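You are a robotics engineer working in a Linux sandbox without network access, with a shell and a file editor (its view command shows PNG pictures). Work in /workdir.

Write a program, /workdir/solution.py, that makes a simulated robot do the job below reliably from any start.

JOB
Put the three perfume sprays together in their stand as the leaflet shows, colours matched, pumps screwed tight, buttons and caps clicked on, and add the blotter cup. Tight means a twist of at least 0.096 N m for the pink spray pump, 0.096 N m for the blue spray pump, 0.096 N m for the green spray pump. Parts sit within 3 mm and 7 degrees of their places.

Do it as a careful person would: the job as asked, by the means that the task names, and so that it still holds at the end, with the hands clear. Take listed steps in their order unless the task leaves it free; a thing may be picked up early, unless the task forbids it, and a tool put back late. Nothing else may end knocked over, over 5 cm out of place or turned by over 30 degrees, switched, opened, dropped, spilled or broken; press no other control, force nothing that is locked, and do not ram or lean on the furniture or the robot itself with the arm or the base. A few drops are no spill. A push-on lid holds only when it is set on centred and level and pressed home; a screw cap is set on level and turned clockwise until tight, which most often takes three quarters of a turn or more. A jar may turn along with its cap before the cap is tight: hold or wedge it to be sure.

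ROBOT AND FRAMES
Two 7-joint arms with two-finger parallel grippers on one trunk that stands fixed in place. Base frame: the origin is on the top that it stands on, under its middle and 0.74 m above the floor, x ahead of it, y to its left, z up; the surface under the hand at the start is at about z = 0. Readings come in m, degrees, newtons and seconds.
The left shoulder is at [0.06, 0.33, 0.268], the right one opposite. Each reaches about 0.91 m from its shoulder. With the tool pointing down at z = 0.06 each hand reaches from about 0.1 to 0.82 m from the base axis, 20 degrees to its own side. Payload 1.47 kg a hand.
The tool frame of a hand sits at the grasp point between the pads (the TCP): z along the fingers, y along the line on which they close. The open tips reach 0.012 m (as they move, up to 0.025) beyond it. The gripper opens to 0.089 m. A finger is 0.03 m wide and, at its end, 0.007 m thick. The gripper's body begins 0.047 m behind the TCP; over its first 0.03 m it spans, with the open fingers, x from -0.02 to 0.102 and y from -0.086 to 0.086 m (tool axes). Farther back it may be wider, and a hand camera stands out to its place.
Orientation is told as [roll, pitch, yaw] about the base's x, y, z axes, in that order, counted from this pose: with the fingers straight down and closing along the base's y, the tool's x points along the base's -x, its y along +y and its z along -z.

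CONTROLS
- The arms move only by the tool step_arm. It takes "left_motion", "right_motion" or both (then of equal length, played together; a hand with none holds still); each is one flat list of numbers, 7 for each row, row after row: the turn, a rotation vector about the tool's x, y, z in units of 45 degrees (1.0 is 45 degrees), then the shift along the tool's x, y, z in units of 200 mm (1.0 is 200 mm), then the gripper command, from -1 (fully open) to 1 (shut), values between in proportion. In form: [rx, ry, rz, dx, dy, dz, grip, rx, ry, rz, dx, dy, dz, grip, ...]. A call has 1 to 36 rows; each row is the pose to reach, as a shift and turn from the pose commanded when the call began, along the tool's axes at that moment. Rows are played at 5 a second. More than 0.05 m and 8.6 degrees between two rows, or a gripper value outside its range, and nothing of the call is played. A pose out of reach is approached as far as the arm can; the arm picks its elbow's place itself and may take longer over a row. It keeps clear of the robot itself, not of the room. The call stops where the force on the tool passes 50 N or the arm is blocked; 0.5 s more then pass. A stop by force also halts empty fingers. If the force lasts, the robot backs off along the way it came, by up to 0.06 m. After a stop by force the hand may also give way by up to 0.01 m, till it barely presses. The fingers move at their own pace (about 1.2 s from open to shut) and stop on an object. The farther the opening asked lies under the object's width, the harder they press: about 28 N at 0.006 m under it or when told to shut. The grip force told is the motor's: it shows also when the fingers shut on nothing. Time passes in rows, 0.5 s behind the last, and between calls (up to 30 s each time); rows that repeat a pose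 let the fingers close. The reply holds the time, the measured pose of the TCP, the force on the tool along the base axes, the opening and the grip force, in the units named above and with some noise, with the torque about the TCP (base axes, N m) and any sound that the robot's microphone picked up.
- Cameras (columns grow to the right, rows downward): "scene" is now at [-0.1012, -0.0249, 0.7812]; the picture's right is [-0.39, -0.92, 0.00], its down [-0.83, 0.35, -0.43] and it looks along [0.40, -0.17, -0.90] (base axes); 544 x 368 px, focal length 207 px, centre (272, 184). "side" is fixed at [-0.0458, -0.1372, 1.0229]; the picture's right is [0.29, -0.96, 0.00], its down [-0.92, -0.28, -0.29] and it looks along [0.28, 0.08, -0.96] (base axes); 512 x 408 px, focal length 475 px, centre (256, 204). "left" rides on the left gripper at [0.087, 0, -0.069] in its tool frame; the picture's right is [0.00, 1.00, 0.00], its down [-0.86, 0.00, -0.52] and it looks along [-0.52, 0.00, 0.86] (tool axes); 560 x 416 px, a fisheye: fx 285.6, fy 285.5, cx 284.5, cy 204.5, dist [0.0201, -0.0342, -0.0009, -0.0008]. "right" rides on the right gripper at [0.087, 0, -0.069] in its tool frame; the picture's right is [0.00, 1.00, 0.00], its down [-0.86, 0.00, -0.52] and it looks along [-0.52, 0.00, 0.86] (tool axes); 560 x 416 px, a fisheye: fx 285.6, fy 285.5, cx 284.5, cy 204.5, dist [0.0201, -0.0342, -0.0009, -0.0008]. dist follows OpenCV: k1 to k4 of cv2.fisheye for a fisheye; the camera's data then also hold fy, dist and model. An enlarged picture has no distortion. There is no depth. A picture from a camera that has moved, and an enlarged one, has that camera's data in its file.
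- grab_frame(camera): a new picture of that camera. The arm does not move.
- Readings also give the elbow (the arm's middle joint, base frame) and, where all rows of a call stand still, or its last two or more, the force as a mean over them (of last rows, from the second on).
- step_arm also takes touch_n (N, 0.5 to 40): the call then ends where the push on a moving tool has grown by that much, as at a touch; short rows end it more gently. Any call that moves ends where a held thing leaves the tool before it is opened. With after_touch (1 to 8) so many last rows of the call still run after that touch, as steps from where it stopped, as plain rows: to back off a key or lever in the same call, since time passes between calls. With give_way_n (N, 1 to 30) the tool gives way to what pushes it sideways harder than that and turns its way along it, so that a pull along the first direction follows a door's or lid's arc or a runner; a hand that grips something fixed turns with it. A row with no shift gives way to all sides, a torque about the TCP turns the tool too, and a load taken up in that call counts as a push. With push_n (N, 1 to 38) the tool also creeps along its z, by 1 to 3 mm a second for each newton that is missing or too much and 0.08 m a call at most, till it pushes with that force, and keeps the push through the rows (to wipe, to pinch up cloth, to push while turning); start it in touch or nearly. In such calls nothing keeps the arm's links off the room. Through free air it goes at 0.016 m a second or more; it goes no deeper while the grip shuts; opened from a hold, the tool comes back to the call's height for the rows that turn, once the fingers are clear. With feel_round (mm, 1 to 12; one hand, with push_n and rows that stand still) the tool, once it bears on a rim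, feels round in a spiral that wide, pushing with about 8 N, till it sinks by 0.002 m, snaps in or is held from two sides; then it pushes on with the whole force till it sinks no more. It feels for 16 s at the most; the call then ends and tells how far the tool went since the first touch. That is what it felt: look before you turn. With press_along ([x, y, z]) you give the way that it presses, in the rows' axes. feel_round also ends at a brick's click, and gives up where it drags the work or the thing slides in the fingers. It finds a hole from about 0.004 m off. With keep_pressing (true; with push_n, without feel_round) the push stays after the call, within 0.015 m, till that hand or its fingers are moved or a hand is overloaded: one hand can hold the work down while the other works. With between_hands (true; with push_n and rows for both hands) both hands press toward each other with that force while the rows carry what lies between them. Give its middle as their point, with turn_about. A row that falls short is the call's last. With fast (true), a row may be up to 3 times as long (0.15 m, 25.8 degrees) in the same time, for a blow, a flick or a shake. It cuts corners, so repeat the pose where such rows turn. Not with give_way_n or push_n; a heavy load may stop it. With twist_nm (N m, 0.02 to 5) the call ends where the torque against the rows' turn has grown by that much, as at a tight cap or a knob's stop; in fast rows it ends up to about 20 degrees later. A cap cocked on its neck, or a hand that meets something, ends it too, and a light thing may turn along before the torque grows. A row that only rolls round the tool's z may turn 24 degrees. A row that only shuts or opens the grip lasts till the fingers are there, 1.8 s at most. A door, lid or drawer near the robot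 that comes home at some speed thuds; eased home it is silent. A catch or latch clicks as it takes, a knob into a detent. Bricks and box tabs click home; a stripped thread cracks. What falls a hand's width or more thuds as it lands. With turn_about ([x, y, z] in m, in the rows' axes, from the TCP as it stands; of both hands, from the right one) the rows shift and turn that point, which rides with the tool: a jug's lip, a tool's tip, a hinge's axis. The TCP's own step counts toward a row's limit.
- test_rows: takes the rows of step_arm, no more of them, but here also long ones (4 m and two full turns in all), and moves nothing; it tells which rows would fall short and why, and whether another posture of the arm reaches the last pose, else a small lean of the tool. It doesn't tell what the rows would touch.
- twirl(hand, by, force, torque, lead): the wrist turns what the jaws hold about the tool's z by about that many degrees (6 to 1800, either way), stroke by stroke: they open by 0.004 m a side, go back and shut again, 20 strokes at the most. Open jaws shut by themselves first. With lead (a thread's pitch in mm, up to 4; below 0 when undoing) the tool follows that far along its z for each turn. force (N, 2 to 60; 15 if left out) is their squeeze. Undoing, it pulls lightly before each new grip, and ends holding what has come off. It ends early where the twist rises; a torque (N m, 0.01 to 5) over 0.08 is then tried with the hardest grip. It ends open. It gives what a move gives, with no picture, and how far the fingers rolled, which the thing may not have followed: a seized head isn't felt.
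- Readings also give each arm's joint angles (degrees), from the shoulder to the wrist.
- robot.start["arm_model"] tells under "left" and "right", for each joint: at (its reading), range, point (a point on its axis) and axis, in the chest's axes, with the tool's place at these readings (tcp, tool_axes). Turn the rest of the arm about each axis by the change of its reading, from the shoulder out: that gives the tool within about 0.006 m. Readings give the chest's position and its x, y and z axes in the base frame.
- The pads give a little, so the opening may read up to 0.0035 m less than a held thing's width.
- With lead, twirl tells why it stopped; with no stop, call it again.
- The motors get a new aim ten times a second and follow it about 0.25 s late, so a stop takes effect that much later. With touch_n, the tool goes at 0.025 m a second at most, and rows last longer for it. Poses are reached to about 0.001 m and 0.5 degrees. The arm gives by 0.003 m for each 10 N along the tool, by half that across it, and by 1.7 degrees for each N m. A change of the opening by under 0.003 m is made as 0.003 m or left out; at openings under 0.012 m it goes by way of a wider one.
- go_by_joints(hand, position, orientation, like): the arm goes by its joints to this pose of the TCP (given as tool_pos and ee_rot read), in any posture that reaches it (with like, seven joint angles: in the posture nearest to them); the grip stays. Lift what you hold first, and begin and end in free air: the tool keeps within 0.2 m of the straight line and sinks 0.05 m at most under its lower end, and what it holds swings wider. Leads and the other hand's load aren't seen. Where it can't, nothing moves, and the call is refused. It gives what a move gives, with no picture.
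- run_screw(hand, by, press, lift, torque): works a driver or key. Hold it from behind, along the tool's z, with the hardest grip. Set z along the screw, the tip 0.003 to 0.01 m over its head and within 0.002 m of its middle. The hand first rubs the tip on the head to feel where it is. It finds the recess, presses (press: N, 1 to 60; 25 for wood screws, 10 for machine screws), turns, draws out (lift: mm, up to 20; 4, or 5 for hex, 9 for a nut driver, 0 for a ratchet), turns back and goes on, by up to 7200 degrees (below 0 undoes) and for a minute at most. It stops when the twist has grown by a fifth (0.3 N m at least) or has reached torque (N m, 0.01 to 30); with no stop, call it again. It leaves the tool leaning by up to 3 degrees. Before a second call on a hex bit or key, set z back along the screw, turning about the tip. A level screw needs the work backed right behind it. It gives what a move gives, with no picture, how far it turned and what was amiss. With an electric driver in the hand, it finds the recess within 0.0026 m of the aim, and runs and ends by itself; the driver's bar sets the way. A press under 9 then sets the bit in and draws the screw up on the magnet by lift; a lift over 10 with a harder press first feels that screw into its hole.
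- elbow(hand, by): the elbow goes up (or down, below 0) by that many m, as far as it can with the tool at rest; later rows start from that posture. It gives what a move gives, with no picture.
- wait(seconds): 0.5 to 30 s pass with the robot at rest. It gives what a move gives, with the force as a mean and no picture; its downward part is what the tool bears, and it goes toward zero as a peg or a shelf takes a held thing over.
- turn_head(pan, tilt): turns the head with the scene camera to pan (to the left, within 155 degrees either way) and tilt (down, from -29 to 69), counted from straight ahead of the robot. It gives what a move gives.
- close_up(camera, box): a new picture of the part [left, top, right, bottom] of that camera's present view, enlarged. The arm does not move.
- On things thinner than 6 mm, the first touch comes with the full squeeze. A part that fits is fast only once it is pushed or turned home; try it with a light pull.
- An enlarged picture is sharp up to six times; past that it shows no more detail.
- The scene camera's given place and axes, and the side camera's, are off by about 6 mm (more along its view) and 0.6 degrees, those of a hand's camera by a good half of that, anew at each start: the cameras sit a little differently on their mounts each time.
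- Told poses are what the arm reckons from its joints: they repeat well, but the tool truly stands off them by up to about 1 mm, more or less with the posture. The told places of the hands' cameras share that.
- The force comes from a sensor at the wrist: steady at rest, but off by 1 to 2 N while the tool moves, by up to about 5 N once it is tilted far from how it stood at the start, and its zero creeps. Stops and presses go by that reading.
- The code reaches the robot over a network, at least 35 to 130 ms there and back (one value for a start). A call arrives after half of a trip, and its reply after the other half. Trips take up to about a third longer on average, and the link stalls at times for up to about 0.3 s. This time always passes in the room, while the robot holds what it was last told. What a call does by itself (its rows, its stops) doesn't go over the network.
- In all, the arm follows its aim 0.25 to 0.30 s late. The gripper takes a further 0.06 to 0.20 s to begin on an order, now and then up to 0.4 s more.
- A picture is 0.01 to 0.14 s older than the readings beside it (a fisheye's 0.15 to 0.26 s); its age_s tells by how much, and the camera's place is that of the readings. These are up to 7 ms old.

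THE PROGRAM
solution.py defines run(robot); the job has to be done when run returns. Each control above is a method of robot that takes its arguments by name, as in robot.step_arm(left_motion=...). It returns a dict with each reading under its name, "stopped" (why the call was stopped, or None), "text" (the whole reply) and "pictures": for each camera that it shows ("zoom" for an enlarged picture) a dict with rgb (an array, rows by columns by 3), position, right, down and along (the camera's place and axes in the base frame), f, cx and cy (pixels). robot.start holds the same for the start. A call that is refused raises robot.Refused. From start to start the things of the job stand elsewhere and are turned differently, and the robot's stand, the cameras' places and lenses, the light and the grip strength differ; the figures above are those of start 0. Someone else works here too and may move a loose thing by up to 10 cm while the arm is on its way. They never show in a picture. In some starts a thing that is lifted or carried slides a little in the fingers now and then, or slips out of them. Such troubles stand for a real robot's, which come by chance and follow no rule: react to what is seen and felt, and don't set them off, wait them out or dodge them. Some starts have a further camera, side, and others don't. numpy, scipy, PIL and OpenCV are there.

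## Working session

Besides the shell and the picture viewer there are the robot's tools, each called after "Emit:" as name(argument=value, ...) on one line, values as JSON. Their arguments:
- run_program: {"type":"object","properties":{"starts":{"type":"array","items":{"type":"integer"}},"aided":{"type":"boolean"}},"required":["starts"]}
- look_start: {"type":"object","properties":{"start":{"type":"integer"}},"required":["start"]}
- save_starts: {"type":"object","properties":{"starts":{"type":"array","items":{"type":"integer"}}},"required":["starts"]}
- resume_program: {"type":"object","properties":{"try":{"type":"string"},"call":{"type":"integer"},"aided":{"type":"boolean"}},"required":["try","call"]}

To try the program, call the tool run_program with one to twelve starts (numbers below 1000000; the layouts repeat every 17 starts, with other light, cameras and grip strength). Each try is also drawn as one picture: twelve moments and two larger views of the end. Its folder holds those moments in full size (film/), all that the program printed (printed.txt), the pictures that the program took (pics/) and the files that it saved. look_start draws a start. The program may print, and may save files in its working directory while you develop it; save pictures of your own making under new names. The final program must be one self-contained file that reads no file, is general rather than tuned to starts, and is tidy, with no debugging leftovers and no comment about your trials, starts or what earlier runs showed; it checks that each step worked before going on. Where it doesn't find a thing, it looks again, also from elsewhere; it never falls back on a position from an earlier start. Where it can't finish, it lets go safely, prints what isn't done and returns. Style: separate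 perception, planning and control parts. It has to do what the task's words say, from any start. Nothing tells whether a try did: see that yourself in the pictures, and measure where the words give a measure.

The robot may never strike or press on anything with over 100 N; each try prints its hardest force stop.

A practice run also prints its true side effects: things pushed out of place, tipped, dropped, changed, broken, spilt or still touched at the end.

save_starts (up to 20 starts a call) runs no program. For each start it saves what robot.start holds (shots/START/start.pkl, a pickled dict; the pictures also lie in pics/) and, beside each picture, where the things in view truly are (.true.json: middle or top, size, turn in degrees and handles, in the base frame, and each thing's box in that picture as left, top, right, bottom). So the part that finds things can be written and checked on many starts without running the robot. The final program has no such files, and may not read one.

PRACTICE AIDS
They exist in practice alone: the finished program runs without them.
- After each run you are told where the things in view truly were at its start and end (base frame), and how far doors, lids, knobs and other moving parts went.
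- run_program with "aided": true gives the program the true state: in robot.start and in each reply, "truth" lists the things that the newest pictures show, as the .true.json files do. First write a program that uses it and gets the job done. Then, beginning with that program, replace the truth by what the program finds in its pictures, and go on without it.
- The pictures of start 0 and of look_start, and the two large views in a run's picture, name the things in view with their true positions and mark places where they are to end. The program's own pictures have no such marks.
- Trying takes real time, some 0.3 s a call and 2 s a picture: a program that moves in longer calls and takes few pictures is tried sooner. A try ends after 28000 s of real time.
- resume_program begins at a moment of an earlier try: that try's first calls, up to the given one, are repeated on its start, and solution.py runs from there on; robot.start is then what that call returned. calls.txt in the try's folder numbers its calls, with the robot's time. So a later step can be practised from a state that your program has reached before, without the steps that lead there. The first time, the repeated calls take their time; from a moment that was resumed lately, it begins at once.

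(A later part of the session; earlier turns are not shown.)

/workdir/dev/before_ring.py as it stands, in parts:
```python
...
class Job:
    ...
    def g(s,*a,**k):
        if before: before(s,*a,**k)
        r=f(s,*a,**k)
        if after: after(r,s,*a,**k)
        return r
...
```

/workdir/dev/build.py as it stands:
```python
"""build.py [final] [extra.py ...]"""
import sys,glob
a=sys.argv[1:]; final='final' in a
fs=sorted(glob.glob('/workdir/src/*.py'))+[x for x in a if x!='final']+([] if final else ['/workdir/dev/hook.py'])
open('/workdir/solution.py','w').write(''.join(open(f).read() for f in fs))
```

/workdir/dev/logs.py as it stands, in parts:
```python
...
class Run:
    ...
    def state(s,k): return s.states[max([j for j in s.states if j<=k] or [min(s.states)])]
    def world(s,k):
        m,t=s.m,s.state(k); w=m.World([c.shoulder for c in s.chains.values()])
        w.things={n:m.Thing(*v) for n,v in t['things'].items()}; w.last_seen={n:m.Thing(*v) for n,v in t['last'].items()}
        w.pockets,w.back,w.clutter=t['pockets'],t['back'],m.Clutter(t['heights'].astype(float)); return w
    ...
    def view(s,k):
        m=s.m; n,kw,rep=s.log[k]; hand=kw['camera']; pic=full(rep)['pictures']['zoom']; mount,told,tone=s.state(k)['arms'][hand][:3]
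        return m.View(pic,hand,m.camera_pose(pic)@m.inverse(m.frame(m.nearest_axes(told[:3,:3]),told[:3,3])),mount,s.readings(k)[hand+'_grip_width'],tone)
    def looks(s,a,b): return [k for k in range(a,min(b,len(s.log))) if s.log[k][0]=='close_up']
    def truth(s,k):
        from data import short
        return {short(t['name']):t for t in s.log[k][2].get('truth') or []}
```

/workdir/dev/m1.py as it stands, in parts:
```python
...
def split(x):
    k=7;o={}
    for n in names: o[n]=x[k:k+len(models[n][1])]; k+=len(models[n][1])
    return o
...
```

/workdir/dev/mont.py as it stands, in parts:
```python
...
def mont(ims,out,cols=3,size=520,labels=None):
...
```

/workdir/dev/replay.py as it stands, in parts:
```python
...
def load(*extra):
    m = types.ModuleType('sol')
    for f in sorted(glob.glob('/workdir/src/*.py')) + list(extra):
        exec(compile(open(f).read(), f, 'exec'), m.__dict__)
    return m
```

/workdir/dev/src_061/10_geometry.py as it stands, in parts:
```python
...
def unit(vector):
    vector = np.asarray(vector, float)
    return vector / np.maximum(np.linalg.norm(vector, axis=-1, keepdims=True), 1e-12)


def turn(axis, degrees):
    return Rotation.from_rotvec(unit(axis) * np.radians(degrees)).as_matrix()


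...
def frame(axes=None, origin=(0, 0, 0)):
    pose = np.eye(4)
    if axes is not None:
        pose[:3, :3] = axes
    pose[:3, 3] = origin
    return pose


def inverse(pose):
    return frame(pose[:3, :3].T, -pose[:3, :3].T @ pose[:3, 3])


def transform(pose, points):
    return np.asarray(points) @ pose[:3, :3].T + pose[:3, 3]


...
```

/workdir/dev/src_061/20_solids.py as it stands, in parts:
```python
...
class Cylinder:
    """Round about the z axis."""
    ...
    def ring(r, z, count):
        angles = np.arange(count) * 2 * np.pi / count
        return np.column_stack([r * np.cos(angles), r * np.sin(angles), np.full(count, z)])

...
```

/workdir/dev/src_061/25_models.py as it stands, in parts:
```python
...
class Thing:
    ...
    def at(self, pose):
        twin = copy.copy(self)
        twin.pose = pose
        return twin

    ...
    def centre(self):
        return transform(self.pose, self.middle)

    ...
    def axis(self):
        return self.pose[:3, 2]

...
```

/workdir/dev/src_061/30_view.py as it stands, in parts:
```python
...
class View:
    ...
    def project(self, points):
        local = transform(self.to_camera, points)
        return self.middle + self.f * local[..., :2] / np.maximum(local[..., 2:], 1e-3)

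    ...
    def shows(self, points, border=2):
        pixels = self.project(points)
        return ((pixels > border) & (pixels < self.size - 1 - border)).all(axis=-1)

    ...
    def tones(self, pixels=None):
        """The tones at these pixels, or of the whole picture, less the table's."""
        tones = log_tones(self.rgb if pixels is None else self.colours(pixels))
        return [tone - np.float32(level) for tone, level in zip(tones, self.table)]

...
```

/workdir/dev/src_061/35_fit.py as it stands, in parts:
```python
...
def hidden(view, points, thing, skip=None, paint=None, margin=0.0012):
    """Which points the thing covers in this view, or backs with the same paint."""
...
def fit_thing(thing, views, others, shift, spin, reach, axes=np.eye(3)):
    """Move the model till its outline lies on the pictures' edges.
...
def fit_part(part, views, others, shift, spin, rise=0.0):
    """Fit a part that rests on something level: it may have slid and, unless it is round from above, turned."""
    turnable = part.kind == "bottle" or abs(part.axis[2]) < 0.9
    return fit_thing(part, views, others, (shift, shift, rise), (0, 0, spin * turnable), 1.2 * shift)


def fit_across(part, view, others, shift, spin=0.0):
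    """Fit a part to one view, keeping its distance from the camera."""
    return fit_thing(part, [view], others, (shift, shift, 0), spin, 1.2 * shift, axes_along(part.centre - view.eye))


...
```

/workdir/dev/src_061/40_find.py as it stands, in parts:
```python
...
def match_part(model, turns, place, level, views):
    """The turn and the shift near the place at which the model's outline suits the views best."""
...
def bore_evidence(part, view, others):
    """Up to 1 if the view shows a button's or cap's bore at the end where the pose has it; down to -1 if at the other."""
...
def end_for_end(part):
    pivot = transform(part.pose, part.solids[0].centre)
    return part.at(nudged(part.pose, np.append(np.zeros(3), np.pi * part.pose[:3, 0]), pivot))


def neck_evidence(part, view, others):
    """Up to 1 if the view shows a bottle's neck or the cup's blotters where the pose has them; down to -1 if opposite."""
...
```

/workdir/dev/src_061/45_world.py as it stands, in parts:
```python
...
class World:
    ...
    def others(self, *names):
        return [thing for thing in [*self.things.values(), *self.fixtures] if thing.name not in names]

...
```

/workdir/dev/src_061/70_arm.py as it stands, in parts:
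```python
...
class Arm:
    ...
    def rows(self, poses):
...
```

```bash
cd /workdir && export PYTHONPATH=dev:$PYTHONPATH OMP_NUM_THREADS=1 && python3 dev/build.py && cat dev/replay.py | head -20; cat dev/ovl.py dev/mont.py; cat > dev/t96.py <<'EOF'
"""view sets of lying things -> dev/sets.pkl"""
from logs import *
L=pickle.load(open('/workdir/dev/lying.pkl','rb')); sets=[]; cur=None
for d,nm,c,ks in L:
    if d!=cur: R=Run(d); cur=d
    c=np.array(c); rows=[]
    for k,dist,t in ks[:70]:
        p=R.log[k][2]['pictures']['zoom']; v=c-np.array(p['position']); u=np.array([v@p['right'],v@p['down']])/(v@p['along'])*p['f']+(p['cx'],p['cy'])
        sh=cv2.imdecode(np.frombuffer(p['rgb'],np.uint8),1).shape
        if np.hypot(u[0]-sh[1]/2,u[1]-sh[0]/2)/p['f']*dist<0.025: rows.append((k,dist))
    far=[k for k,x in rows if x>0.27]; near=[k for k,x in rows if x<=0.27]
    print(d,nm,c,ks[0][2]['tilt'],ks[0][2]['yaw'],'far',far[:16],'near',near[:16])
EOF
time python3 dev/t96.py
```

```text
"""Replay robot: feeds a run's log.pkl to a (changed) program, as long as the calls match."""
import pickle, sys, glob, importlib.util, types
class End(BaseException): pass
class Replay:
    class Refused(Exception): pass
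    def __init__(s, folder, stop=None, loose=False):
        s.loose = loose
        s.log = pickle.load(open(f'{folder}/log.pkl', 'rb')); s.start = s.log[0][2]; s.k = 0; s.stop = stop
    def __getattr__(s, name):
        def call(**kw):
            s.k += 1
            if s.k >= len(s.log) or s.k == s.stop: raise End(f'end at {s.k}')
            n, k, r = s.log[s.k]
            if name == 'close_up' and s.loose:
                j = s.k
                while j > 0 and s.log[j - 1][0] == 'close_up': j -= 1
                near = []
                while j < len(s.log) and s.log[j][0] == 'close_up': near.append(j); j += 1
                if not near: s.k -= 1; return s.last
                s.k = near[-1] - 1
"""ovl.py run:call:thing ... -> fitted outline over the picture"""
import sys
from logs import *; from mont import mont
def draw(m,v,pic,thing,others,crop=True):
    im=pic[...,::-1].copy(); S=2; im=cv2.resize(im,None,fx=S,fy=S,interpolation=cv2.INTER_CUBIC); P=[]
    for paint,p,n in m.visible_outline(v,thing,others):
        gap,cl,_,sc=m.edge_gaps(v,paint,p,n,0.0015); px=v.project(p)
        for a,g,c,nn in zip(px,gap/sc,cl,n):
            cv2.circle(im,tuple(((a+.5)*S).astype(int)),2,(0,0,255),-1)
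            if c>.2: cv2.circle(im,tuple(((a+g*nn+.5)*S).astype(int)),2,(0,255,0),-1)
    q=v.project(m.transform(thing.pose,thing.vertices))*S; c=(q.min(0)+q.max(0))/2; h=int(np.ptp(q,axis=0).max()*.6); x,y=c.astype(int)
    return im[max(y-h,0):y+h,max(x-h,0):x+h] if crop else im
if __name__=='__main__':
  ims=[];Rs={};lab=[]
  for a in sys.argv[1:]:
    d,k,name=a.split(':'); k=int(k); R=Rs.setdefault(d,None) or Run(d); Rs[d]=R; m=R.m; W=R.world(k); v=R.view(k); o=W.others(name)
    f=m.fit_part(W[name],[v],o,0.005,6); lab.append(f'{a[4:]} {f.agreement:.2f}/{f.samples}')
    ims.append(draw(m,v,full(R.log[k][2])['pictures']['zoom']['rgb'],W[name].at(f.pose),o))
  mont(ims,'/workdir/dev/a.png',4,420,lab)
import cv2,numpy as np,glob,sys
def mont(ims,out,cols=3,size=520,labels=None):
    t=[]
    for i,im in enumerate(ims):
        if isinstance(im,str): 
            lab=im.split('/')[-1][:-4]; im=cv2.imread(im)
        else: lab=labels[i] if labels else str(i)
        s=size/max(im.shape[:2]); im=cv2.resize(im,None,fx=s,fy=s,interpolation=cv2.INTER_AREA if s<1 else cv2.INTER_CUBIC)
        c=np.zeros((size,size,3),np.uint8); c[:im.shape[0],:im.shape[1]]=im[:size,:size]
        cv2.putText(c,str(lab),(4,16),0,0.5,(0,255,255),1); t.append(c)
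    while len(t)%cols: t.append(np.zeros_like(t[0]))
    cv2.imwrite(out,np.vstack([np.hstack(t[i:i+cols]) for i in range(0,len(t),cols)]))
if __name__=='__main__':
    mont(sys.argv[3:],'/workdir/dev/a.png',int(sys.argv[1]),int(sys.argv[2]))
056_start308 blue cap [0.206 0.004 0.012] 89 -156.0 far [857, 860, 869, 872, 918, 921, 930, 933, 1051, 1054, 1064, 1067] near [878, 880, 882, 890, 939, 941, 943, 950, 957, 959, 961, 968, 975, 977, 979, 986]
056_start308 blue cap [0.298 0.227 0.012] 89 -25.0 far [] near [1108, 1110, 1112, 1114]
056_start308 cup [ 0.515 -0.186  0.017] 90 -72.0 far [1504, 1510, 1516, 1521] near [1527, 1529, 1531]
056_start308 cup [ 0.451 -0.334  0.017] 90 0.0 far [] near [1555, 1557]
056_start314 blue bottle [0.313 0.576 0.012] 90 141.0 far [474, 479, 484] near [499, 501, 503]
056_start314 blue bottle [0.325 0.436 0.043] 180 90.0 far [] near [568, 611, 744, 756, 767, 779, 793, 805, 817, 829, 840, 852, 866, 922, 945, 958]
056_start314 blue bottle [0.325 0.437 0.043] 180 90.0 far [] near []
060_start315 blue cap [0.399 0.186 0.012] 89 140.0 far [814, 817, 820, 823] near [829, 831, 833]
061_start308 pink cap [ 0.435 -0.027  0.012] 89 110.0 far [832, 841, 844] near [857, 859, 861]
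061_start308 pink cap [0.44  0.177 0.012] 89 70.0 far [903, 907] near [928, 930, 932]
061_start34 green button [ 0.333 -0.243  0.056] 90 71.0 far [688, 696, 700] near [707, 709, 711, 719, 721, 723]
062_start325 green bottle [ 0.26  -0.166  0.018] 90 69.0 far [372, 380, 383, 386, 473, 480, 483, 619, 638, 644, 726, 733, 736] near []
062_start326 green bottle [0.25  0.056 0.018] 90 -83.0 far [464, 468, 472, 485, 537, 542, 554, 559] near [566, 568, 570, 572]
062_start326 cup [0.149 0.059 0.017] 90 58.0 far [1374, 1387, 1388] near [1400, 1402, 1404]
062_start326 cup [0.361 0.292 0.017] 90 120.0 far [] near [1428, 1430, 1432]
062_start327 green bottle [0.419 0.201 0.012] 90 -38.0 far [370, 374, 384, 457, 460, 464, 468] near [499, 501, 503, 505]
062_start327 green bottle [0.473 0.298 0.012] 90 -30.0 far [] near [529, 531, 533, 535]
062_start331 green bottle [0.189 0.526 0.018] 90 105.0 far [507, 510, 513, 564, 571, 578] near [594, 596, 598]
062_start331 green bottle [0.146 0.703 0.018] 90 149.0 far [] near [616, 623, 625, 627]
062_start331 green bottle [0.45  0.725 0.031] 180 -30.0 far [] near [645, 653, 661, 669, 678, 686, 693, 701, 708, 710, 712]
062_start331 green bottle [0.326 0.378 0.057] 179 -90.0 far [] near [733, 761]
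062_start331 green bottle [0.325 0.375 0.043] 180 -90.0 far [868] near [791, 1034]
062_start331 green bottle [0.324 0.374 0.043] 180 -90.0 far [] near [1057, 1068, 1101, 1113, 1241, 1252, 1265, 1276, 1287, 1299, 1312, 1325, 1336, 1349, 1363, 1472]
062_start331 green bottle [0.325 0.374 0.043] 180 -90.0 far [] near [1080, 1091, 1126, 1138, 1149, 1758, 1780, 1793, 1806, 1817, 1927, 1952, 1965, 1978, 1991, 2004]
062_start333 blue bottle [0.238 0.136 0.012] 90 -90.0 far [318, 322, 336] near [344, 346, 348, 350]
062_start333 green button [ 0.256 -0.249  0.006] 90 -156.0 far [876, 879, 882] near [894, 896, 898]
062_start333 green button [ 0.35  -0.2    0.006] 90 120.0 far [957, 964, 968] near [974, 976, 978]
062_start333 blue cap [ 0.194 -0.238  0.012] 89 -51.0 far [1107, 1111, 1115] near [1127, 1129, 1131]
062_start333 blue cap [ 0.299 -0.202  0.012] 89 -146.0 far [] near [1151, 1153, 1155, 1157]
062_start333 green cap [0.235 0.025 0.014] 180 137.0 far [1241, 1244, 1254, 1257] near [1263, 1265, 1267, 1269]
062_start333 green cap [0.325 0.225 0.012] 90 120.0 far [] near [1287, 1289, 1291, 1293]
062_start334 blue bottle [0.367 0.094 0.012] 90 -142.0 far [322, 327, 340] near [347, 349, 365, 367, 382, 384, 399, 401, 403, 405]
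062_start334 blue bottle [0.373 0.147 0.012] 90 150.0 far [] near [421, 435, 445, 447, 449, 451]
062_start334 blue bottle [0.506 0.3   0.012] 90 -90.0 far [] near [469, 471, 473]
062_start334 blue bottle [0.452 0.3   0.012] 90 -90.0 far [] near [673, 675, 677, 679]
062_start334 blue bottle [0.576 0.293 0.012] 90 -66.0 far [706, 710, 714, 718] near [731, 733, 735]
062_start339 green bottle [0.344 0.062 0.046] 90 22.0 far [434, 437, 440, 449] near [455, 457, 459]
062_start339 blue button [0.184 0.106 0.006] 88 158.0 far [879, 883, 887, 900] near []
062_start339 green bottle [0.295 0.298 0.018] 90 -150.0 far [] near [487, 489, 491, 493, 495]
062_start339 pink button [0.295 0.045 0.035] 180 123.0 far [1156, 1159, 1162, 1171] near [1178, 1180, 1182, 1184]
062_start339 pink button [0.37  0.395 0.006] 90 -27.0 far [1226, 1229, 1232] near [1238, 1240, 1242, 1249, 1251, 1253, 1255]
062_start339 pink button [0.474 0.4   0.057] 90 -90.0 far [] near [1261, 1588, 1718]
062_start339 pink button [0.475 0.4   0.006] 90 -90.0 far [1294, 1297, 1361, 1364, 1426, 1429, 1491, 1494, 1556, 1559, 1621, 1624, 1686, 1689] near [1303, 1305, 1307, 1314, 1316, 1318, 1370, 1372, 1374, 1381, 1383, 1385, 1435, 1437, 1439, 1446]
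062_start339 pink button [0.475 0.4   0.007] 90 -90.0 far [] near [1320, 1517, 1908, 1973, 2040, 2105]
062_start339 pink button [0.475 0.4   0.056] 90 -90.0 far [] near [1326, 1393, 1458, 1653, 1783, 1848]
062_start339 pink button [0.475 0.401 0.007] 89 -90.0 far [] near [1387, 1452]
062_start339 pink button [0.475 0.4   0.057] 90 -90.0 far [] near [1523, 1914, 2046]
062_start339 pink button [0.476 0.4   0.006] 90 -90.0 far [1751, 1754, 1816, 1819] near [1760, 1762, 1764, 1771, 1773, 1775, 1825, 1827, 1829, 1836, 1838, 1840]
062_start339 pink button [0.476 0.4   0.007] 90 -90.0 far [] near [1777, 1842]
real	0m6.321s
user	0m5.718s
sys	0m0.522s
```

```bash
cd /workdir && export PYTHONPATH=dev:$PYTHONPATH OMP_NUM_THREADS=1 && cat > dev/lyingsets.py <<'EOF'
from logs import *
r=lambda a,b:list(range(a,b+1,2))
BOT=[('056_start314','blue bottle',[[474,479,484],r(499,503)]),
('062_start325','green bottle',[[372,380,383,386],[473,480,483],[619,638,644],[726,733,736]]),
('062_start326','green bottle',[[464,468,472,485],[537,542,554,559],r(566,572)]),
('062_start327','green bottle',[[370,374,384],[457,460,464,468],r(499,505),r(529,535)]),
('062_start331','green bottle',[[507,510,513],[564,571,578],r(594,598),r(623,627)]),
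('062_start333','blue bottle',[[318,322,336],r(344,350)]),
('062_start334','blue bottle',[[322,327,340],r(399,405),r(445,451),r(469,473),r(673,679),[706,710,714,718],r(731,735)]),
('062_start339','green bottle',[[434,437,440,449],r(455,459),r(489,495)]),
('056_start308','cup',[[1504,1510,1516,1521],r(1527,1531),r(1555,1557)]),
('062_start326','cup',[[1374,1387,1388],r(1400,1404),r(1428,1432)])]
BOR=[('056_start308','blue cap',[[857,860,869,872],[918,921,930,933],r(878,882),r(939,943),r(1108,1114)]),
('060_start315','blue cap',[[814,817,820,823],r(829,833)]),
('061_start308','pink cap',[[832,841,844],r(857,861),[903,907],r(928,932)]),
('061_start34','green button',[[688,696,700],r(707,711),r(719,723)]),
('062_start333','green button',[[876,879,882],r(894,898),[957,964,968],r(974,978)]),
('062_start333','blue cap',[[1107,1111,1115],r(1127,1131),r(1151,1157)]),
('062_start333','green cap',[[1241,1244,1254,1257],r(1263,1269),r(1287,1293)]),
('062_start339','blue button',[[879,883,887,900]]),
('062_start339','pink button',[[1156,1159,1162,1171],r(1178,1184),[1223,1226,1229,1232],r(1238,1242),r(1249,1255),[1288,1291,1294,1297],r(1303,1307),r(1314,1318)])]
def sets(L):
    for d,name,S in L:
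        R=Run(d)
        for ks in S:
            t=next(R.truth(k)[name] for k in ks if name in R.truth(k))
            yield R.m,d[4:],name,ks,t,[R.view(k) for k in ks],R.world(ks[0]).others(name),R
EOF
cat > dev/t97.py <<'EOF'
from lyingsets import *
def rough(m,part,view,others):
    eye=m.transform(m.inverse(part.pose),view.eye); end,side=(0.052,1) if eye[2]>0.026 else (0,-1)
    line=np.linspace(-0.009,0.009,10); P=m.transform(part.pose,np.stack(np.meshgrid(line,line,end),-1)[:,:,0])
    L=view.tones(view.project(P))[2]
    return f"{'N' if side>0 else 'F'}{side*m.unit(eye-end*m.Z)[2]:.1f}:{np.abs(m.ndimage.laplace(L)[1:-1,1:-1]).mean():.2f}"
for m,d,name,ks,t,V,o,R in sets(BOT[:8]):
    c=np.array(t['centre']); model=m.Thing('bottle',name.split()[0]); lvl=0.028*(c[2]>0.03); edge=c[2]-lvl>0.015
    A=[m.turn(m.Z,y)@m.turn(m.Y,90)@m.turn(m.Z,90*(not edge)) for y in (t['yaw'],t['yaw']+90)]
    ax=max(A,key=lambda a:m.match_part(model,[a],c*(1,1,0),lvl,V)[0])
    print(d,name,ks[0],'far' if np.linalg.norm(V[0].eye-c)>.27 else 'near')
    for s in (0,180):
        a=m.turn(m.Z,s)@ax; g=model.at(m.frame(a,c-a@model.middle)); f=m.fit_part(g,V,o,0.003,6); p=g.at(f.pose)
        print('   ',p.axis.round(1),f'agr {f.agreement:.2f} mis {np.mean([m.fit_across(p,v,o,0.002).misfit for v in V])*1000:.2f} off {np.linalg.norm(p.centre-c)*1000:.0f}','neck',f'{sum(m.neck_evidence(p,v,o) for v in V):.2f}',*[rough(m,p,v,o) for v in V])
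EOF
time python3 dev/t97.py
```

```text
start314 blue bottle 474 far
    [-0.6 -0.8 -0. ] agr 0.94 mis 0.21 off 1 neck 1.92 N-0.0:0.06 N0.1:0.49 N0.4:0.57
    [0.6 0.8 0. ] agr 0.53 mis 0.49 off 3 neck 2.00 F-0.0:0.45 F0.1:0.22 F0.4:0.71
start314 blue bottle 499 near
    [-0.6 -0.8 -0. ] agr 0.97 mis 0.19 off 1 neck 0.00 F0.7:0.05 F0.8:0.04 F0.8:0.07
    [0.6 0.8 0. ] agr 0.75 mis 0.36 off 9 neck 0.00 N0.7:0.05 N0.8:0.04 N0.8:0.07
start325 green bottle 372 far
    [0.3 0.9 0. ] agr 0.30 mis 0.67 off 1 neck 1.50 N0.4:0.23 F0.3:0.63 F-0.0:0.39 N0.2:0.17
    [-0.3 -0.9 -0. ] agr 0.72 mis 0.38 off 0 neck 1.50 F0.4:0.08 N0.4:0.38 N-0.0:0.05 F0.1:0.03
start325 green bottle 473 far
    [ 0.3  0.9 -0. ] agr 0.35 mis 0.69 off 2 neck 0.94 F0.4:0.77 F0.1:0.64 N0.1:0.13
    [-0.3 -0.9  0. ] agr 0.70 mis 0.39 off 0 neck 1.20 N0.5:0.58 N0.1:0.62 F0.1:0.04
start325 green bottle 619 far
    [ 0.3  0.9 -0. ] agr 0.40 mis 0.69 off 0 neck 1.12 N0.3:0.04 F0.2:0.38 N0.0:0.02
    [-0.3 -0.9 -0. ] agr 0.81 mis 0.35 off 0 neck 1.12 F0.2:0.06 N0.3:0.38 F-0.0:0.03
start325 green bottle 726 far
    [0.3 0.9 0. ] agr 0.33 mis 0.69 off 1 neck 1.50 F0.3:0.63 F-0.0:0.42 N0.2:0.19
    [-0.3 -0.9 -0. ] agr 0.73 mis 0.38 off 0 neck 1.50 N0.4:0.37 N-0.0:0.07 F0.1:0.04
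start326 green bottle 464 far
    [ 0.1 -1.  -0. ] agr 0.34 mis 0.64 off 0 neck 2.50 F0.2:0.35 N0.1:0.20 N-0.0:0.11 N0.1:0.15
    [-0.1  1.   0. ] agr 0.73 mis 0.34 off 0 neck 2.62 N0.3:0.39 F0.0:0.05 F-0.0:0.06 F0.1:0.05
start326 green bottle 537 far
    [ 0.1 -1.  -0. ] agr 0.28 mis 0.66 off 1 neck 2.17 F0.2:0.34 N-0.0:0.09 N0.2:0.19 N0.1:0.12
    [-0.1  1.  -0. ] agr 0.68 mis 0.38 off 0 neck 2.17 N0.3:0.44 F-0.0:0.06 F0.1:0.05 F0.1:0.05
start326 green bottle 566 near
    [ 0.1 -1.   0. ] agr 0.95 mis 0.16 off 11 neck 0.00 F0.7:0.75 F0.8:0.76 F0.9:0.95 F0.9:1.10
    [-0.1  1.  -0. ] agr 0.95 mis 0.16 off 2 neck 0.00 N0.7:0.78 N0.8:0.79 N0.9:0.98 N0.9:1.10
start327 green bottle 370 far
    [0.6 0.8 0. ] agr 0.38 mis 0.64 off 2 neck 1.21 F0.0:0.29 F0.5:0.56 F0.3:0.39
    [-0.7 -0.8 -0. ] agr 0.70 mis 0.56 off 1 neck 1.21 N0.1:0.36 N0.5:0.47 N0.3:0.39
start327 green bottle 457 far
    [0.6 0.8 0. ] agr 0.46 mis 0.56 off 2 neck 2.23 N0.3:0.07 N-0.0:0.02 F0.1:0.35 F0.4:0.42
    [-0.6 -0.8 -0. ] agr 0.90 mis 0.24 off 1 neck 2.25 F0.3:0.04 F-0.1:0.04 N0.1:0.45 N0.4:0.50
start327 green bottle 499 near
    [0.6 0.8 0. ] agr 0.52 mis 0.59 off 0 neck 2.96 F0.1:0.16 F-0.0:0.58 F-0.2:0.35 F-0.2:0.40
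    [-0.6 -0.8 -0. ] agr 0.88 mis 0.31 off 1 neck 2.52 N0.2:0.56 N0.0:0.13 N-0.1:0.09 N-0.1:0.12
start327 green bottle 529 near
    [0.5 0.9 0. ] agr 0.51 mis 0.57 off 1 neck 2.79 F0.1:0.15 F-0.0:0.55 F-0.2:0.40 F-0.2:0.46
    [-0.5 -0.9 -0. ] agr 0.93 mis 0.21 off 2 neck 2.54 N0.2:0.55 N0.0:0.04 N-0.1:0.07 N-0.1:0.10
start331 green bottle 507 far
    [-0.3  1.  -0. ] agr 0.55 mis 0.62 off 3 neck 0.42 N0.2:0.09 F0.1:0.40 F0.5:0.75
    [ 0.3 -1.  -0. ] agr 0.81 mis 0.37 off 0 neck 0.42 F0.2:0.03 N0.1:0.44 N0.5:0.61
start331 green bottle 564 far
    [-0.3  1.  -0. ] agr 0.55 mis 0.59 off 3 neck 0.71 N0.2:0.10 F0.1:0.39 F0.5:0.78
    [ 0.3 -1.  -0. ] agr 0.87 mis 0.32 off 0 neck 0.67 F0.2:0.03 N0.1:0.49 N0.5:0.61
start331 green bottle 594 near
    [-0.3  1.  -0. ] agr 0.48 mis 0.59 off 1 neck 2.04 N-0.1:0.21 N-0.2:0.08 N-0.2:0.06
    [ 0.3 -1.  -0. ] agr 0.94 mis 0.20 off 0 neck 1.88 N-0.1:0.14 N-0.2:0.11 N-0.2:0.07
start331 green bottle 623 near
    [-0.9  0.5  0. ] agr 0.97 mis 0.19 off 9 neck 0.00 N0.7:0.06 N0.8:0.07 N0.9:0.09
    [ 0.9 -0.5 -0. ] agr 0.97 mis 0.19 off 1 neck 0.00 F0.7:0.05 F0.8:0.07 F0.9:0.08
start333 blue bottle 318 far
    [1. 0. 0.] agr 0.98 mis 0.19 off 0 neck 2.79 N0.1:0.54 F0.1:0.04 F0.1:0.03
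    [-1. -0. -0.] agr 0.44 mis 0.54 off 2 neck 1.75 F0.1:0.03 N0.1:0.02 N0.1:0.01
start333 blue bottle 344 near
    [ 1.  0. -0.] agr 0.95 mis 0.18 off 0 neck 2.35 N0.2:0.62 N0.0:0.08 N-0.1:0.06 N-0.1:0.06
    [-1. -0.  0.] agr 0.52 mis 0.55 off 2 neck 2.79 F0.1:0.35 F-0.0:0.69 F-0.2:0.29 F-0.2:0.42
start334 blue bottle 322 far
    [ 0.6 -0.8 -0. ] agr 0.96 mis 0.34 off 1 neck 2.50 N0.0:0.28 F0.2:0.03 N0.2:0.46
    [-0.6  0.8 -0. ] agr 0.56 mis 0.61 off 2 neck 2.24 F0.0:0.48 N0.2:0.01 F0.2:0.28
start334 blue bottle 399 near
    [ 0.6 -0.8 -0. ] agr 0.97 mis 0.15 off 1 neck 0.21 F0.4:0.04 F0.5:0.04 F0.5:0.05 F0.5:0.05
    [-0.6  0.8  0. ] agr 0.42 mis 0.63 off 2 neck 0.12 N0.4:0.18 N0.5:0.17 N0.6:0.18 N0.6:0.22
start334 blue bottle 445 near
    [-0.5 -0.9  0. ] agr 0.91 mis 0.27 off 1 neck 0.00 N0.5:0.65 N0.6:0.57 N0.7:0.81 N0.7:0.71
    [0.5 0.9 0. ] agr 0.47 mis 0.61 off 4 neck -0.04 F0.4:0.48 F0.6:0.58 F0.6:0.71 F0.6:0.79
start334 blue bottle 469 near
    [ 1. -0.  0.] agr 0.92 mis 0.20 off 2 neck 0.00 N0.9:1.05 N0.9:1.14 N1.0:1.28
    [-1.  0. -0.] agr 0.91 mis 0.21 off 11 neck 0.00 F0.9:1.05 F0.9:1.14 F1.0:1.27
start334 blue bottle 673 near
    [1. 0. 0.] agr 0.98 mis 0.13 off 1 neck 0.00 N0.9:1.03 N0.9:1.14 N1.0:1.32 N1.0:1.29
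    [-1. -0. -0.] agr 0.95 mis 0.15 off 10 neck 0.00 F0.9:1.01 F0.9:1.15 F1.0:1.33 F1.0:1.29
start334 blue bottle 706 far
    [0.9 0.4 0. ] agr 0.48 mis 0.50 off 1 neck 2.04 F0.4:0.37 N0.0:0.04 F0.1:0.23 F0.5:0.45
    [-0.9 -0.4 -0. ] agr 0.90 mis 0.23 off 1 neck 1.92 N0.4:0.30 F-0.0:0.04 N0.1:0.38 N0.5:0.31
start334 blue bottle 731 near
    [0.9 0.4 0. ] agr 0.52 mis 0.52 off 2 neck 2.21 F0.1:0.44 F-0.1:0.42 N-0.2:0.03
    [-0.9 -0.4 -0. ] agr 0.95 mis 0.15 off 0 neck 1.85 N0.1:0.57 N-0.0:0.06 N-0.2:0.18
start339 green bottle 434 far
    [-0.1  1.   0. ] agr 0.78 mis 0.23 off 1 neck 2.49 N0.3:0.45 F0.0:0.08 N-0.1:0.31 F0.1:0.08
    [ 0.2 -1.  -0. ] agr 0.39 mis 0.69 off 1 neck 2.17 F0.3:0.47 N0.1:0.10 F-0.0:0.89 N0.2:0.07
start339 green bottle 455 near
    [-0.1  1.  -0. ] agr 0.95 mis 0.18 off 1 neck 1.68 N-0.1:0.20 N-0.2:0.15 N-0.2:0.13
    [ 0.1 -1.  -0. ] agr 0.49 mis 0.58 off 2 neck 1.88 N-0.1:0.31 N-0.2:0.20 N-0.2:0.09
start339 green bottle 489 near
    [-0.9 -0.5 -0. ] agr 0.85 mis 0.27 off 2 neck 1.36 N-0.2:0.05 N-0.0:0.03 N0.1:0.44 N0.1:0.44
    [ 0.9  0.5 -0. ] agr 0.50 mis 0.53 off 3 neck 1.71 N-0.2:0.03 F-0.1:0.27 F0.1:0.48 F0.1:0.48
real	0m23.682s
user	0m24.846s
sys	0m1.246s
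```

```bash
cd /workdir && export PYTHONPATH=dev:$PYTHONPATH OMP_NUM_THREADS=1 && cat src/20_solids.py && cat > dev/t98.py <<'EOF'
from lyingsets import *; from mont import mont
ims=[];lab=[]
def rough(m,part,view,others,k):
    s=part.solids[0]; pose=m.fit_across(part,view,others,0.002).pose
    eye=m.transform(m.inverse(pose),view.eye); end,side=(s.z[1],1) if eye[2]>s.centre[2] else (s.z[0],-1)
    line=np.linspace(-0.55,0.55,10)*s.r; P=m.transform(pose,np.stack(np.meshgrid(line,line,end),-1)[:,:,0])
    L=view.tones(view.project(P))[2]; cos=side*m.unit(eye-end*m.Z)[2]
    if cos<0.15: return ''
    e=m.bore_evidence(part,view,others) if part.kind in m.BORES else 0
    if part.kind=='button' and (side<0 or cos<.5):
        c=m.transform(pose,s.centre); x,y=view.project(c).astype(int); h=int(view.f*.012/np.linalg.norm(view.eye-c)); im=view.rgb[...,::-1].copy()
        for q in view.project(m.transform(pose,m.Cylinder.ring(0.0043,end,12))): im[int(round(q[1])),int(round(q[0]))]=(0,255,255)
        ims.append(im[max(y-h,0):y+h,max(x-h,0):x+h]); lab.append(f'{k} {e:.1f}')
    return f"{'T' if side>0 else 'B'}{cos:.1f}:{np.abs(m.ndimage.laplace(L)[1:-1,1:-1]).mean():.2f}/{np.median(L)-np.sort(L.ravel())[2]:.2f}/{e:.1f}"
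for m,d,name,ks,t,V,o,R in sets(BOT[8:]+BOR):
    c=np.array(t['centre']); model=m.Thing(*name.split()[::-1])
    if t['tilt']>170: ax=m.turn(m.X,180)
    else: ax=max([m.turn(m.Z,y)@m.turn(m.Y,90) for y in range(0,360,15)],key=lambda a:m.fit_thing(model.at(m.frame(a,c-a@model.middle)),V,o,0.002,0,0.002).agreement)
    g=model.at(m.frame(ax,c-ax@model.middle)); f=m.fit_part(g,V,o,0.003,8); p=g.at(f.pose)
    if p.kind in m.BORES and sum(m.bore_evidence(p,v,o) for v in V)<0: p=m.end_for_end(p)
    print(d,name,ks[0],p.axis.round(1),f'agr {f.agreement:.2f} off {np.linalg.norm(p.centre-c)*1000:.0f}',*[rough(m,p,v,o,k) for k,v in zip(ks,V)])
mont(ims,'/workdir/dev/a.png',7,190,lab)
EOF
time python3 dev/t98.py
```

```text
# ----------------------------------------------------------------------------
# Solids: the convex pieces that every model is made of
# ----------------------------------------------------------------------------

class Box:
    def __init__(self, x, y, z, paint=None, rounding=0.0):
        low, high = np.array([x, y, z], float).T
        self.centre, self.half = (low + high) / 2, (high - low) / 2
        self.paint, self.rounding = paint, rounding
        self.radius = np.linalg.norm(self.half)
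        signs = np.array(list(itertools.product((-1, 1), repeat=3)))
        bulges = unit([b for b in itertools.product((0, 1), repeat=3) if any(b)])
        corners = self.half - rounding + rounding * bulges[:7 if rounding else 1]
        self.vertices = self.centre + (signs[:, None] * corners).reshape(-1, 3)

    def distance(self, points):
        over = np.abs(points - self.centre) - self.half + self.rounding
        return (np.linalg.norm(np.maximum(over, 0), axis=-1)
                + np.minimum(over.max(axis=-1), 0) - self.rounding)

    def skin(self, spacing):
        """Points spread over the surface."""
        lines = [np.linspace(-h, h, int(np.ceil(2 * h / spacing)) + 1) for h in self.half]
        grid = np.stack(np.meshgrid(*lines), -1).reshape(-1, 3)
        return self.centre + grid[np.isclose(np.abs(grid), self.half).any(axis=1)]


class Cylinder:
    """Round about the z axis."""

    def __init__(self, r, z, paint=None, rounding=0.0):
        self.r, self.z, self.paint = r, z, paint
        self.centre, self.half = Z * np.mean(z), (z[1] - z[0]) / 2
        self.radius = np.hypot(r, self.half)
        inset = 0.3 * rounding
        profile = {(r - rounding, 0), (r - inset, inset), (r, rounding)}
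        self.vertices = np.vstack([self.ring(radius, end, 48) for radius, rise in sorted(profile)
                                   for end in (z[0] + rise, z[1] - rise)])

    @staticmethod
    def ring(r, z, count):
        angles = np.arange(count) * 2 * np.pi / count
        return np.column_stack([r * np.cos(angles), r * np.sin(angles), np.full(count, z)])

    def distance(self, points):
        side = np.hypot(points[..., 0], points[..., 1]) - self.r
        end = np.abs(points[..., 2] - self.centre[2]) - self.half
        return np.hypot(np.maximum(side, 0), np.maximum(end, 0)) + np.minimum(np.maximum(side, end), 0)

    def skin(self, spacing):
        count = 4 * int(np.ceil(np.pi * self.r / 2 / spacing))
        levels = np.linspace(*self.z, int(np.ceil(2 * self.half / spacing)) + 1)
        return np.vstack([self.ring(self.r, z, count) for z in levels] + [np.outer(self.z, Z)])
start308 cup 1504 [0.9 0.3 0. ] agr 0.81 off 1   B0.3:0.05/0.05/0.0 
start308 cup 1527 [ 1.   0.3 -0. ] agr 0.88 off 1 T0.2:0.24/1.11/0.0 T0.3:0.19/1.38/0.0 T0.4:0.20/1.23/0.0
start308 cup 1555 [-0.  1. -0.] agr 0.48 off 2 T0.8:0.16/1.19/0.0 T0.9:0.17/1.26/0.0
start326 cup 1374 [-0.8  0.5  0. ] agr 0.77 off 1 B0.4:0.07/0.07/0.0  
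start326 cup 1400 [-0.8  0.5 -0. ] agr 0.86 off 0 B0.3:0.07/0.11/0.0 B0.4:0.09/0.08/0.0 B0.5:0.11/0.06/0.0
start326 cup 1428 [-0.9 -0.5 -0. ] agr 0.94 off 2 T0.4:0.09/0.55/0.0 T0.2:0.08/0.27/0.0 
start308 blue cap 857 [-0.3  0.9  0. ] agr 0.97 off 1   B0.2:0.19/0.41/0.0 
start308 blue cap 918 [-0.3  0.9  0. ] agr 0.95 off 1   B0.2:0.19/0.49/0.0 
start308 blue cap 878 [ 0.3 -0.9 -0. ] agr 0.87 off 1 B0.8:0.08/0.12/1.0 B0.9:0.10/0.16/0.9 B0.9:0.30/0.24/0.0
start308 blue cap 939 [ 0.3 -0.9 -0. ] agr 0.89 off 1 B0.8:0.09/0.11/1.0 B0.9:0.09/0.11/0.9 B0.9:0.31/0.23/0.0
start308 blue cap 1108 [-0.5 -0.9  0. ] agr 0.90 off 1 T0.4:0.06/0.08/0.9 T0.2:0.04/0.11/0.3  
start315 blue cap 814 [0.7 0.7 0. ] agr 0.97 off 1  T0.2:0.02/0.03/0.2  B0.2:0.17/0.32/0.2
start315 blue cap 829 [0.7 0.7 0. ] agr 0.88 off 1 T0.8:0.04/0.05/1.0 T0.9:0.05/0.09/1.0 T0.9:0.05/0.04/1.0
start308 pink cap 832 [0.9 0.4 0. ] agr 0.96 off 1   
start308 pink cap 857 [0.9 0.4 0. ] agr 0.97 off 1 B0.4:0.16/0.50/0.8 B0.5:0.17/0.55/1.0 B0.6:0.17/0.51/1.0
start308 pink cap 903 [-0.9  0.4  0. ] agr 1.00 off 0 T0.4:0.04/0.09/0.9 T0.2:0.04/0.06/0.3
start308 pink cap 928 [-0.9  0.4  0. ] agr 0.97 off 1 T0.4:0.04/0.12/0.9 T0.2:0.05/0.11/0.3 
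start34 green button 688 [-0.9  0.3 -0. ] agr 0.97 off 1   T0.5:0.26/0.77/0.7
start34 green button 707 [ 0.9 -0.3  0. ] agr 0.92 off 0 B0.5:0.55/1.13/1.0 B0.6:0.63/1.03/1.0 B0.7:0.52/0.70/1.0
start34 green button 719 [ 0.9 -0.3  0. ] agr 0.94 off 0 T0.5:0.06/0.07/1.0 T0.6:0.05/0.07/1.0 T0.7:0.09/0.10/1.0
start333 green button 876 [-0.4  0.9 -0. ] agr 0.99 off 0 B0.3:0.17/0.68/0.4  T0.4:0.05/0.04/1.0
start333 green button 894 [-0.4  0.9 -0. ] agr 0.98 off 1 B0.5:0.56/1.12/1.0 B0.6:0.62/1.18/1.0 B0.7:0.58/1.08/1.0
start333 green button 957 [0.9 0.5 0. ] agr 1.00 off 1 B0.3:0.20/0.83/0.4  
start333 green button 974 [0.9 0.5 0. ] agr 0.93 off 0 T0.5:0.07/0.07/1.0 T0.6:0.07/0.08/1.0 T0.7:0.11/0.16/0.9
start333 blue cap 1107 [-0.8 -0.6  0. ] agr 0.94 off 1   B0.2:0.22/0.65/0.1
start333 blue cap 1127 [-0.8 -0.6  0. ] agr 0.91 off 0 B0.4:0.26/0.23/0.9 B0.5:0.31/0.25/1.0 B0.6:0.31/0.28/1.0
start333 blue cap 1151 [-0.5  0.9  0. ] agr 0.87 off 1    
start333 green cap 1241 [ 0. -0. -1.] agr 0.84 off 1 B0.9:0.26/0.43/1.0 B1.0:0.17/0.96/1.0 B0.9:0.25/0.41/1.0 B1.0:0.23/0.86/1.0
start333 green cap 1263 [ 0.  0. -1.] agr 0.84 off 1 B0.4:0.31/0.21/0.9 B0.3:0.48/0.19/0.4 B0.2:0.47/0.18/0.1 B0.2:0.47/0.17/0.1
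start333 green cap 1287 [0.9 0.5 0. ] agr 0.88 off 1 T0.7:0.09/0.09/1.0 T0.8:0.07/0.06/1.0 T0.8:0.10/0.08/1.0 T0.8:0.09/0.10/1.0
start339 blue button 879 [0.5 0.9 0. ] agr 0.85 off 1 T0.3:0.02/0.04/0.5   B0.3:0.09/0.25/0.4
start339 pink button 1156 [ 0.  0. -1.] agr 0.83 off 0 B0.9:0.32/0.83/1.0 B1.0:0.27/0.76/1.0 B1.0:0.28/0.74/1.0 B0.9:0.22/0.79/1.0
start339 pink button 1178 [-0.  0. -1.] agr 0.80 off 2 B0.8:0.49/1.18/1.0 B0.7:0.42/0.85/1.0 B0.7:0.29/0.45/1.0 B0.7:0.36/0.62/-1.0
start339 pink button 1223 [-0.5 -0.9  0. ] agr 1.00 off 1 B0.3:0.02/0.12/-0.4  T0.3:0.12/0.28/0.5 T0.4:0.19/0.56/0.7
start339 pink button 1238 [0.5 0.9 0. ] agr 1.00 off 0 T0.5:0.04/0.08/1.0 T0.6:0.03/0.06/1.0 T0.6:0.03/0.10/1.0
start339 pink button 1249 [0.5 0.9 0. ] agr 1.00 off 0 T0.5:0.03/0.07/1.0 T0.6:0.04/0.06/1.0 T0.6:0.03/0.09/1.0 T0.6:0.08/0.38/1.0
start339 pink button 1288 [-1.  0.  0.] agr 1.00 off 1 T0.3:0.14/0.41/0.6 T0.4:0.19/0.69/0.7  B0.2:0.02/0.08/-0.0
start339 pink button 1303 [ 1. -0.  0.] agr 0.99 off 0 T0.5:0.04/0.07/1.0 T0.6:0.04/0.08/1.0 T0.6:0.05/0.08/1.0
start339 pink button 1314 [1. 0. 0.] agr 0.99 off 0 T0.4:0.04/0.05/1.0 T0.6:0.04/0.05/1.0 T0.6:0.05/0.12/1.0
real	1m8.520s
user	1m9.890s
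sys	0m1.731s
```

View /workdir/dev/a.png

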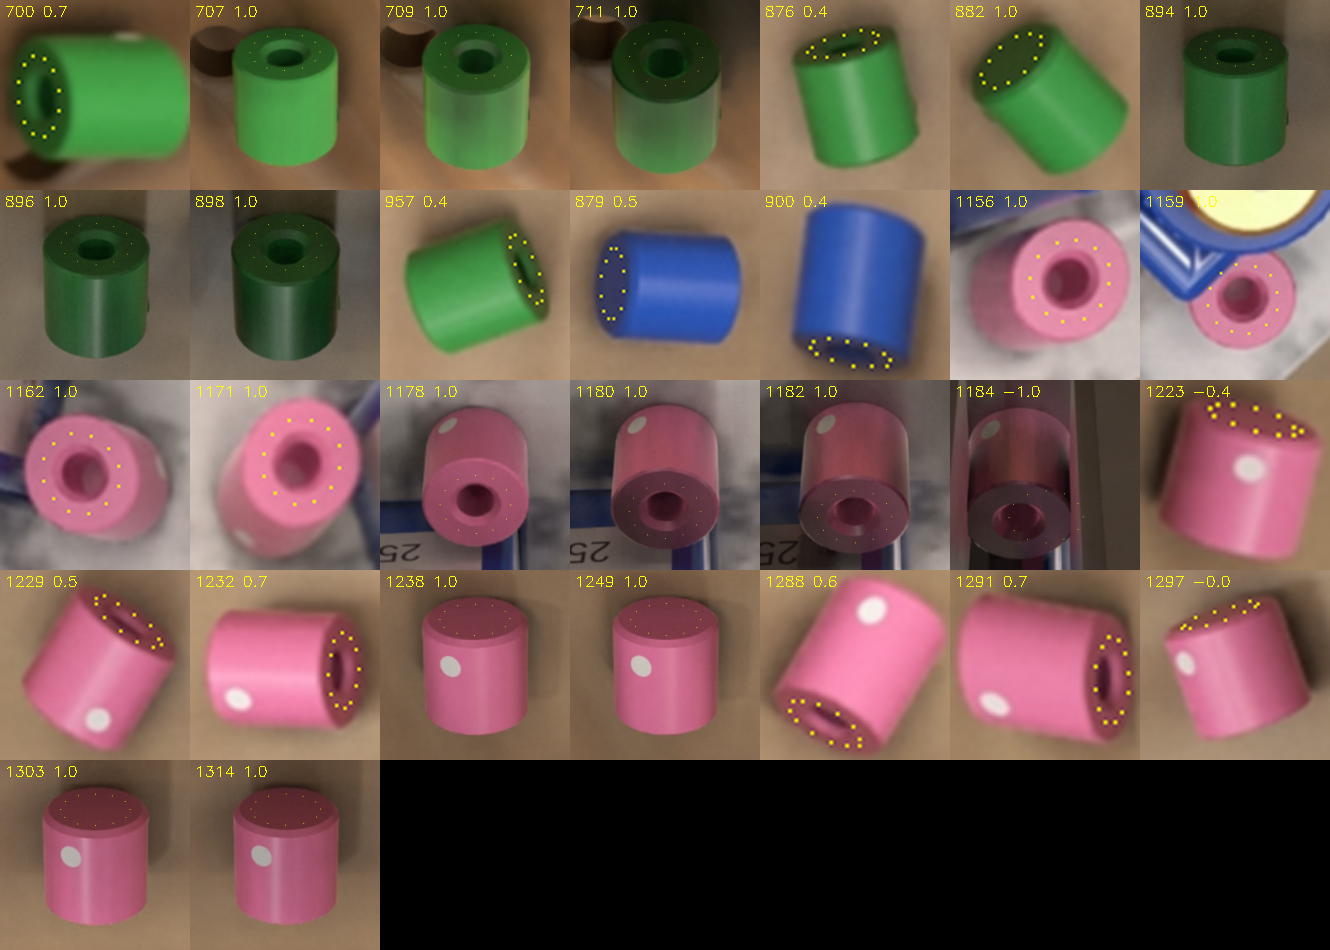

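```bash
cd /workdir && export PYTHONPATH=dev:$PYTHONPATH OMP_NUM_THREADS=1 && cat > dev/t99.py <<'EOF'
from lyingsets import *; from mont import mont
import collections
MOUTHS={'bottle':(0.008,1),'button':(0.003,-1),'cap':(0.009,-1),'cup':(0.012,1)}
def meas(m,part,view,others):
    s=part.solids[0]; pose=m.fit_across(part,view,others,0.002).pose; r,mouth=MOUTHS[part.kind]
    eye=m.transform(m.inverse(pose),view.eye); side=np.sign(eye[2]-s.centre[2]); end=s.centre[2]*(1+side)
    P=m.transform(pose,[m.Cylinder.ring(x,end,24) for x in (.2*r,.4*r,.6*r,.8*r,r+.0015)])
    cos=side*m.unit(eye-end*m.Z)[2]
    if cos<0.18 or not view.shows(P).all() or any(m.hidden(view,P[-2],o).any() for o in others+view.blockers): return None
    L=view.tones(view.project(P))[2]
    return side*mouth>0,cos,np.median(L,axis=1).max()-np.percentile(L[:-1],5),np.abs(np.diff(L[:-1],2,axis=1)).mean()
if sys.argv[1]=='lying':
  for m,d,name,ks,t,V,o,R in sets(BOT+BOR):
    c=np.array(t['centre']); model=m.Thing(*name.split()[::-1]); lvl=0.028*(c[2]>0.03); edge=c[2]-lvl>0.015
    if t['tilt']>170: A=[m.turn(m.X,180)]
    elif model.kind=='bottle': A=[m.turn(m.Z,t['yaw']+y)@m.turn(m.Y,90)@m.turn(m.Z,90*(not edge)) for y in (0,90,180,270)]
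    else: A=[m.turn(m.Z,y)@m.turn(m.Y,90) for y in range(0,360 if name=='cup' else 180,20)]
    f=max((m.fit_part(model.at(m.frame(a,c-a@model.middle)),V,o,0.002,10) for a in A),key=lambda f:f.agreement-30*np.linalg.norm(model.at(f.pose).centre-c)); p=model.at(f.pose)
    print(d,name,ks[0],p.axis.round(1),f'agr {f.agreement:.2f}',*[f"{'M' if x[0] else 'p'}{x[1]:.1f}:{x[2]:.2f}/{x[3]:.2f}" for x in (meas(m,p,v,o) for v in V) if x])
else:
  out=collections.defaultdict(list)
  for d in sys.argv[1:]:
    R=Run(d); m=R.m
    for k in R.looks(60,1500):
        st=R.state(k); p=R.log[k][2]['pictures']['zoom']
        if p['f']<400 or st.get('held'): continue
        things=[m.Thing(*v) for v in (st if len(st['things'])>5 else R.state(260))['things'].values()]; v=None
        for t in things:
            if t.kind in MOUTHS and t.axis[2]>.9 and t.bottom<0.011 and t.name in R.truth(k) and np.linalg.norm(R.truth(k)[t.name]['centre']-t.centre)<.004:
                v=v or R.view(k)
                if np.linalg.norm(v.project(t.centre)-v.size/2)<60:
                    x=meas(m,t,v,[o for o in things if o is not t])
                    if x: out[t.kind].append((round(float(x[2]),2),round(float(x[3]),2),round(float(x[1]),1),d[9:],k,t.colour))
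  for kind,L in out.items():
    L.sort(); print(kind,len(L),np.percentile([x[0] for x in L],[1,10,50,90,99]).round(2),np.percentile([x[1] for x in L],[1,10,50,90,99]).round(2)); print('   ',L[:8] if MOUTHS[kind][1]>0 else L[-12:])
EOF
(python3 dev/t99.py lying > dev/o1.txt 2>&1 &) ; time python3 dev/t99.py 060_start315 060_start316 060_start317 060_start318 060_start319 060_start320 060_start321 060_start322 061_start323 061_start324; sleep 5; cat dev/o1.txt
```

```text
button 220 [0.   0.01 0.03 0.09 0.23] [0.   0.   0.01 0.03 0.05]
    [(0.11, 0.04, 0.8, '321', 571, 'blue'), (0.12, 0.01, 0.7, '324', 598, 'pink'), (0.12, 0.03, 0.7, '321', 614, 'green'), (0.13, 0.03, 0.7, '319', 579, 'pink'), (0.13, 0.03, 0.7, '319', 581, 'pink'), (0.17, 0.02, 1.0, '323', 706, 'green'), (0.18, 0.03, 0.8, '319', 577, 'pink'), (0.2, 0.03, 0.7, '321', 616, 'green'), (0.22, 0.04, 0.9, '323', 712, 'green'), (0.23, 0.02, 0.4, '316', 271, 'green'), (0.25, 0.02, 0.7, '315', 674, 'green'), (0.29, 0.03, 0.8, '316', 819, 'pink')]
cap 216 [0.01 0.01 0.05 0.16 0.26] [0.   0.01 0.02 0.04 0.06]
    [(0.21, 0.02, 0.4, '318', 881, 'green'), (0.21, 0.03, 0.8, '323', 859, 'green'), (0.22, 0.03, 0.6, '323', 863, 'green'), (0.22, 0.04, 0.7, '317', 746, 'green'), (0.24, 0.03, 0.8, '322', 1107, 'blue'), (0.24, 0.04, 0.6, '323', 865, 'green'), (0.24, 0.04, 0.7, '323', 861, 'green'), (0.25, 0.03, 0.8, '322', 1105, 'blue'), (0.25, 0.05, 0.7, '319', 803, 'blue'), (0.26, 0.03, 0.6, '324', 771, 'pink'), (0.28, 0.04, 0.6, '316', 1018, 'blue'), (0.56, 0.06, 0.7, '316', 301, 'pink')]
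bottle 232 [0.36 0.53 1.1  1.81 2.26] [0.06 0.1  0.18 0.29 0.35]
    [(0.15, 0.03, 0.6, '323', 349, 'blue'), (0.31, 0.1, 0.6, '316', 254, 'pink'), (0.34, 0.1, 0.6, '321', 272, 'pink'), (0.41, 0.08, 0.5, '316', 256, 'pink'), (0.42, 0.11, 0.6, '317', 259, 'pink'), (0.43, 0.17, 0.6, '315', 309, 'green'), (0.44, 0.06, 0.4, '316', 258, 'pink'), (0.44, 0.09, 0.6, '322', 444, 'pink')]
cup 51 [0.2  0.3  0.59 0.78 0.88] [0.03 0.05 0.19 0.5  0.62]
    [(0.19, 0.04, 0.6, '322', 1185, None), (0.2, 0.05, 0.6, '322', 1187, None), (0.21, 0.09, 0.9, '316', 1142, None), (0.24, 0.03, 0.9, '316', 1144, None), (0.25, 0.05, 0.7, '322', 1183, None), (0.3, 0.03, 0.9, '318', 224, None), (0.3, 0.04, 0.8, '322', 1181, None), (0.3, 0.06, 0.8, '318', 235, None)]
real	0m46.624s
user	0m45.362s
sys	0m0.490s
```

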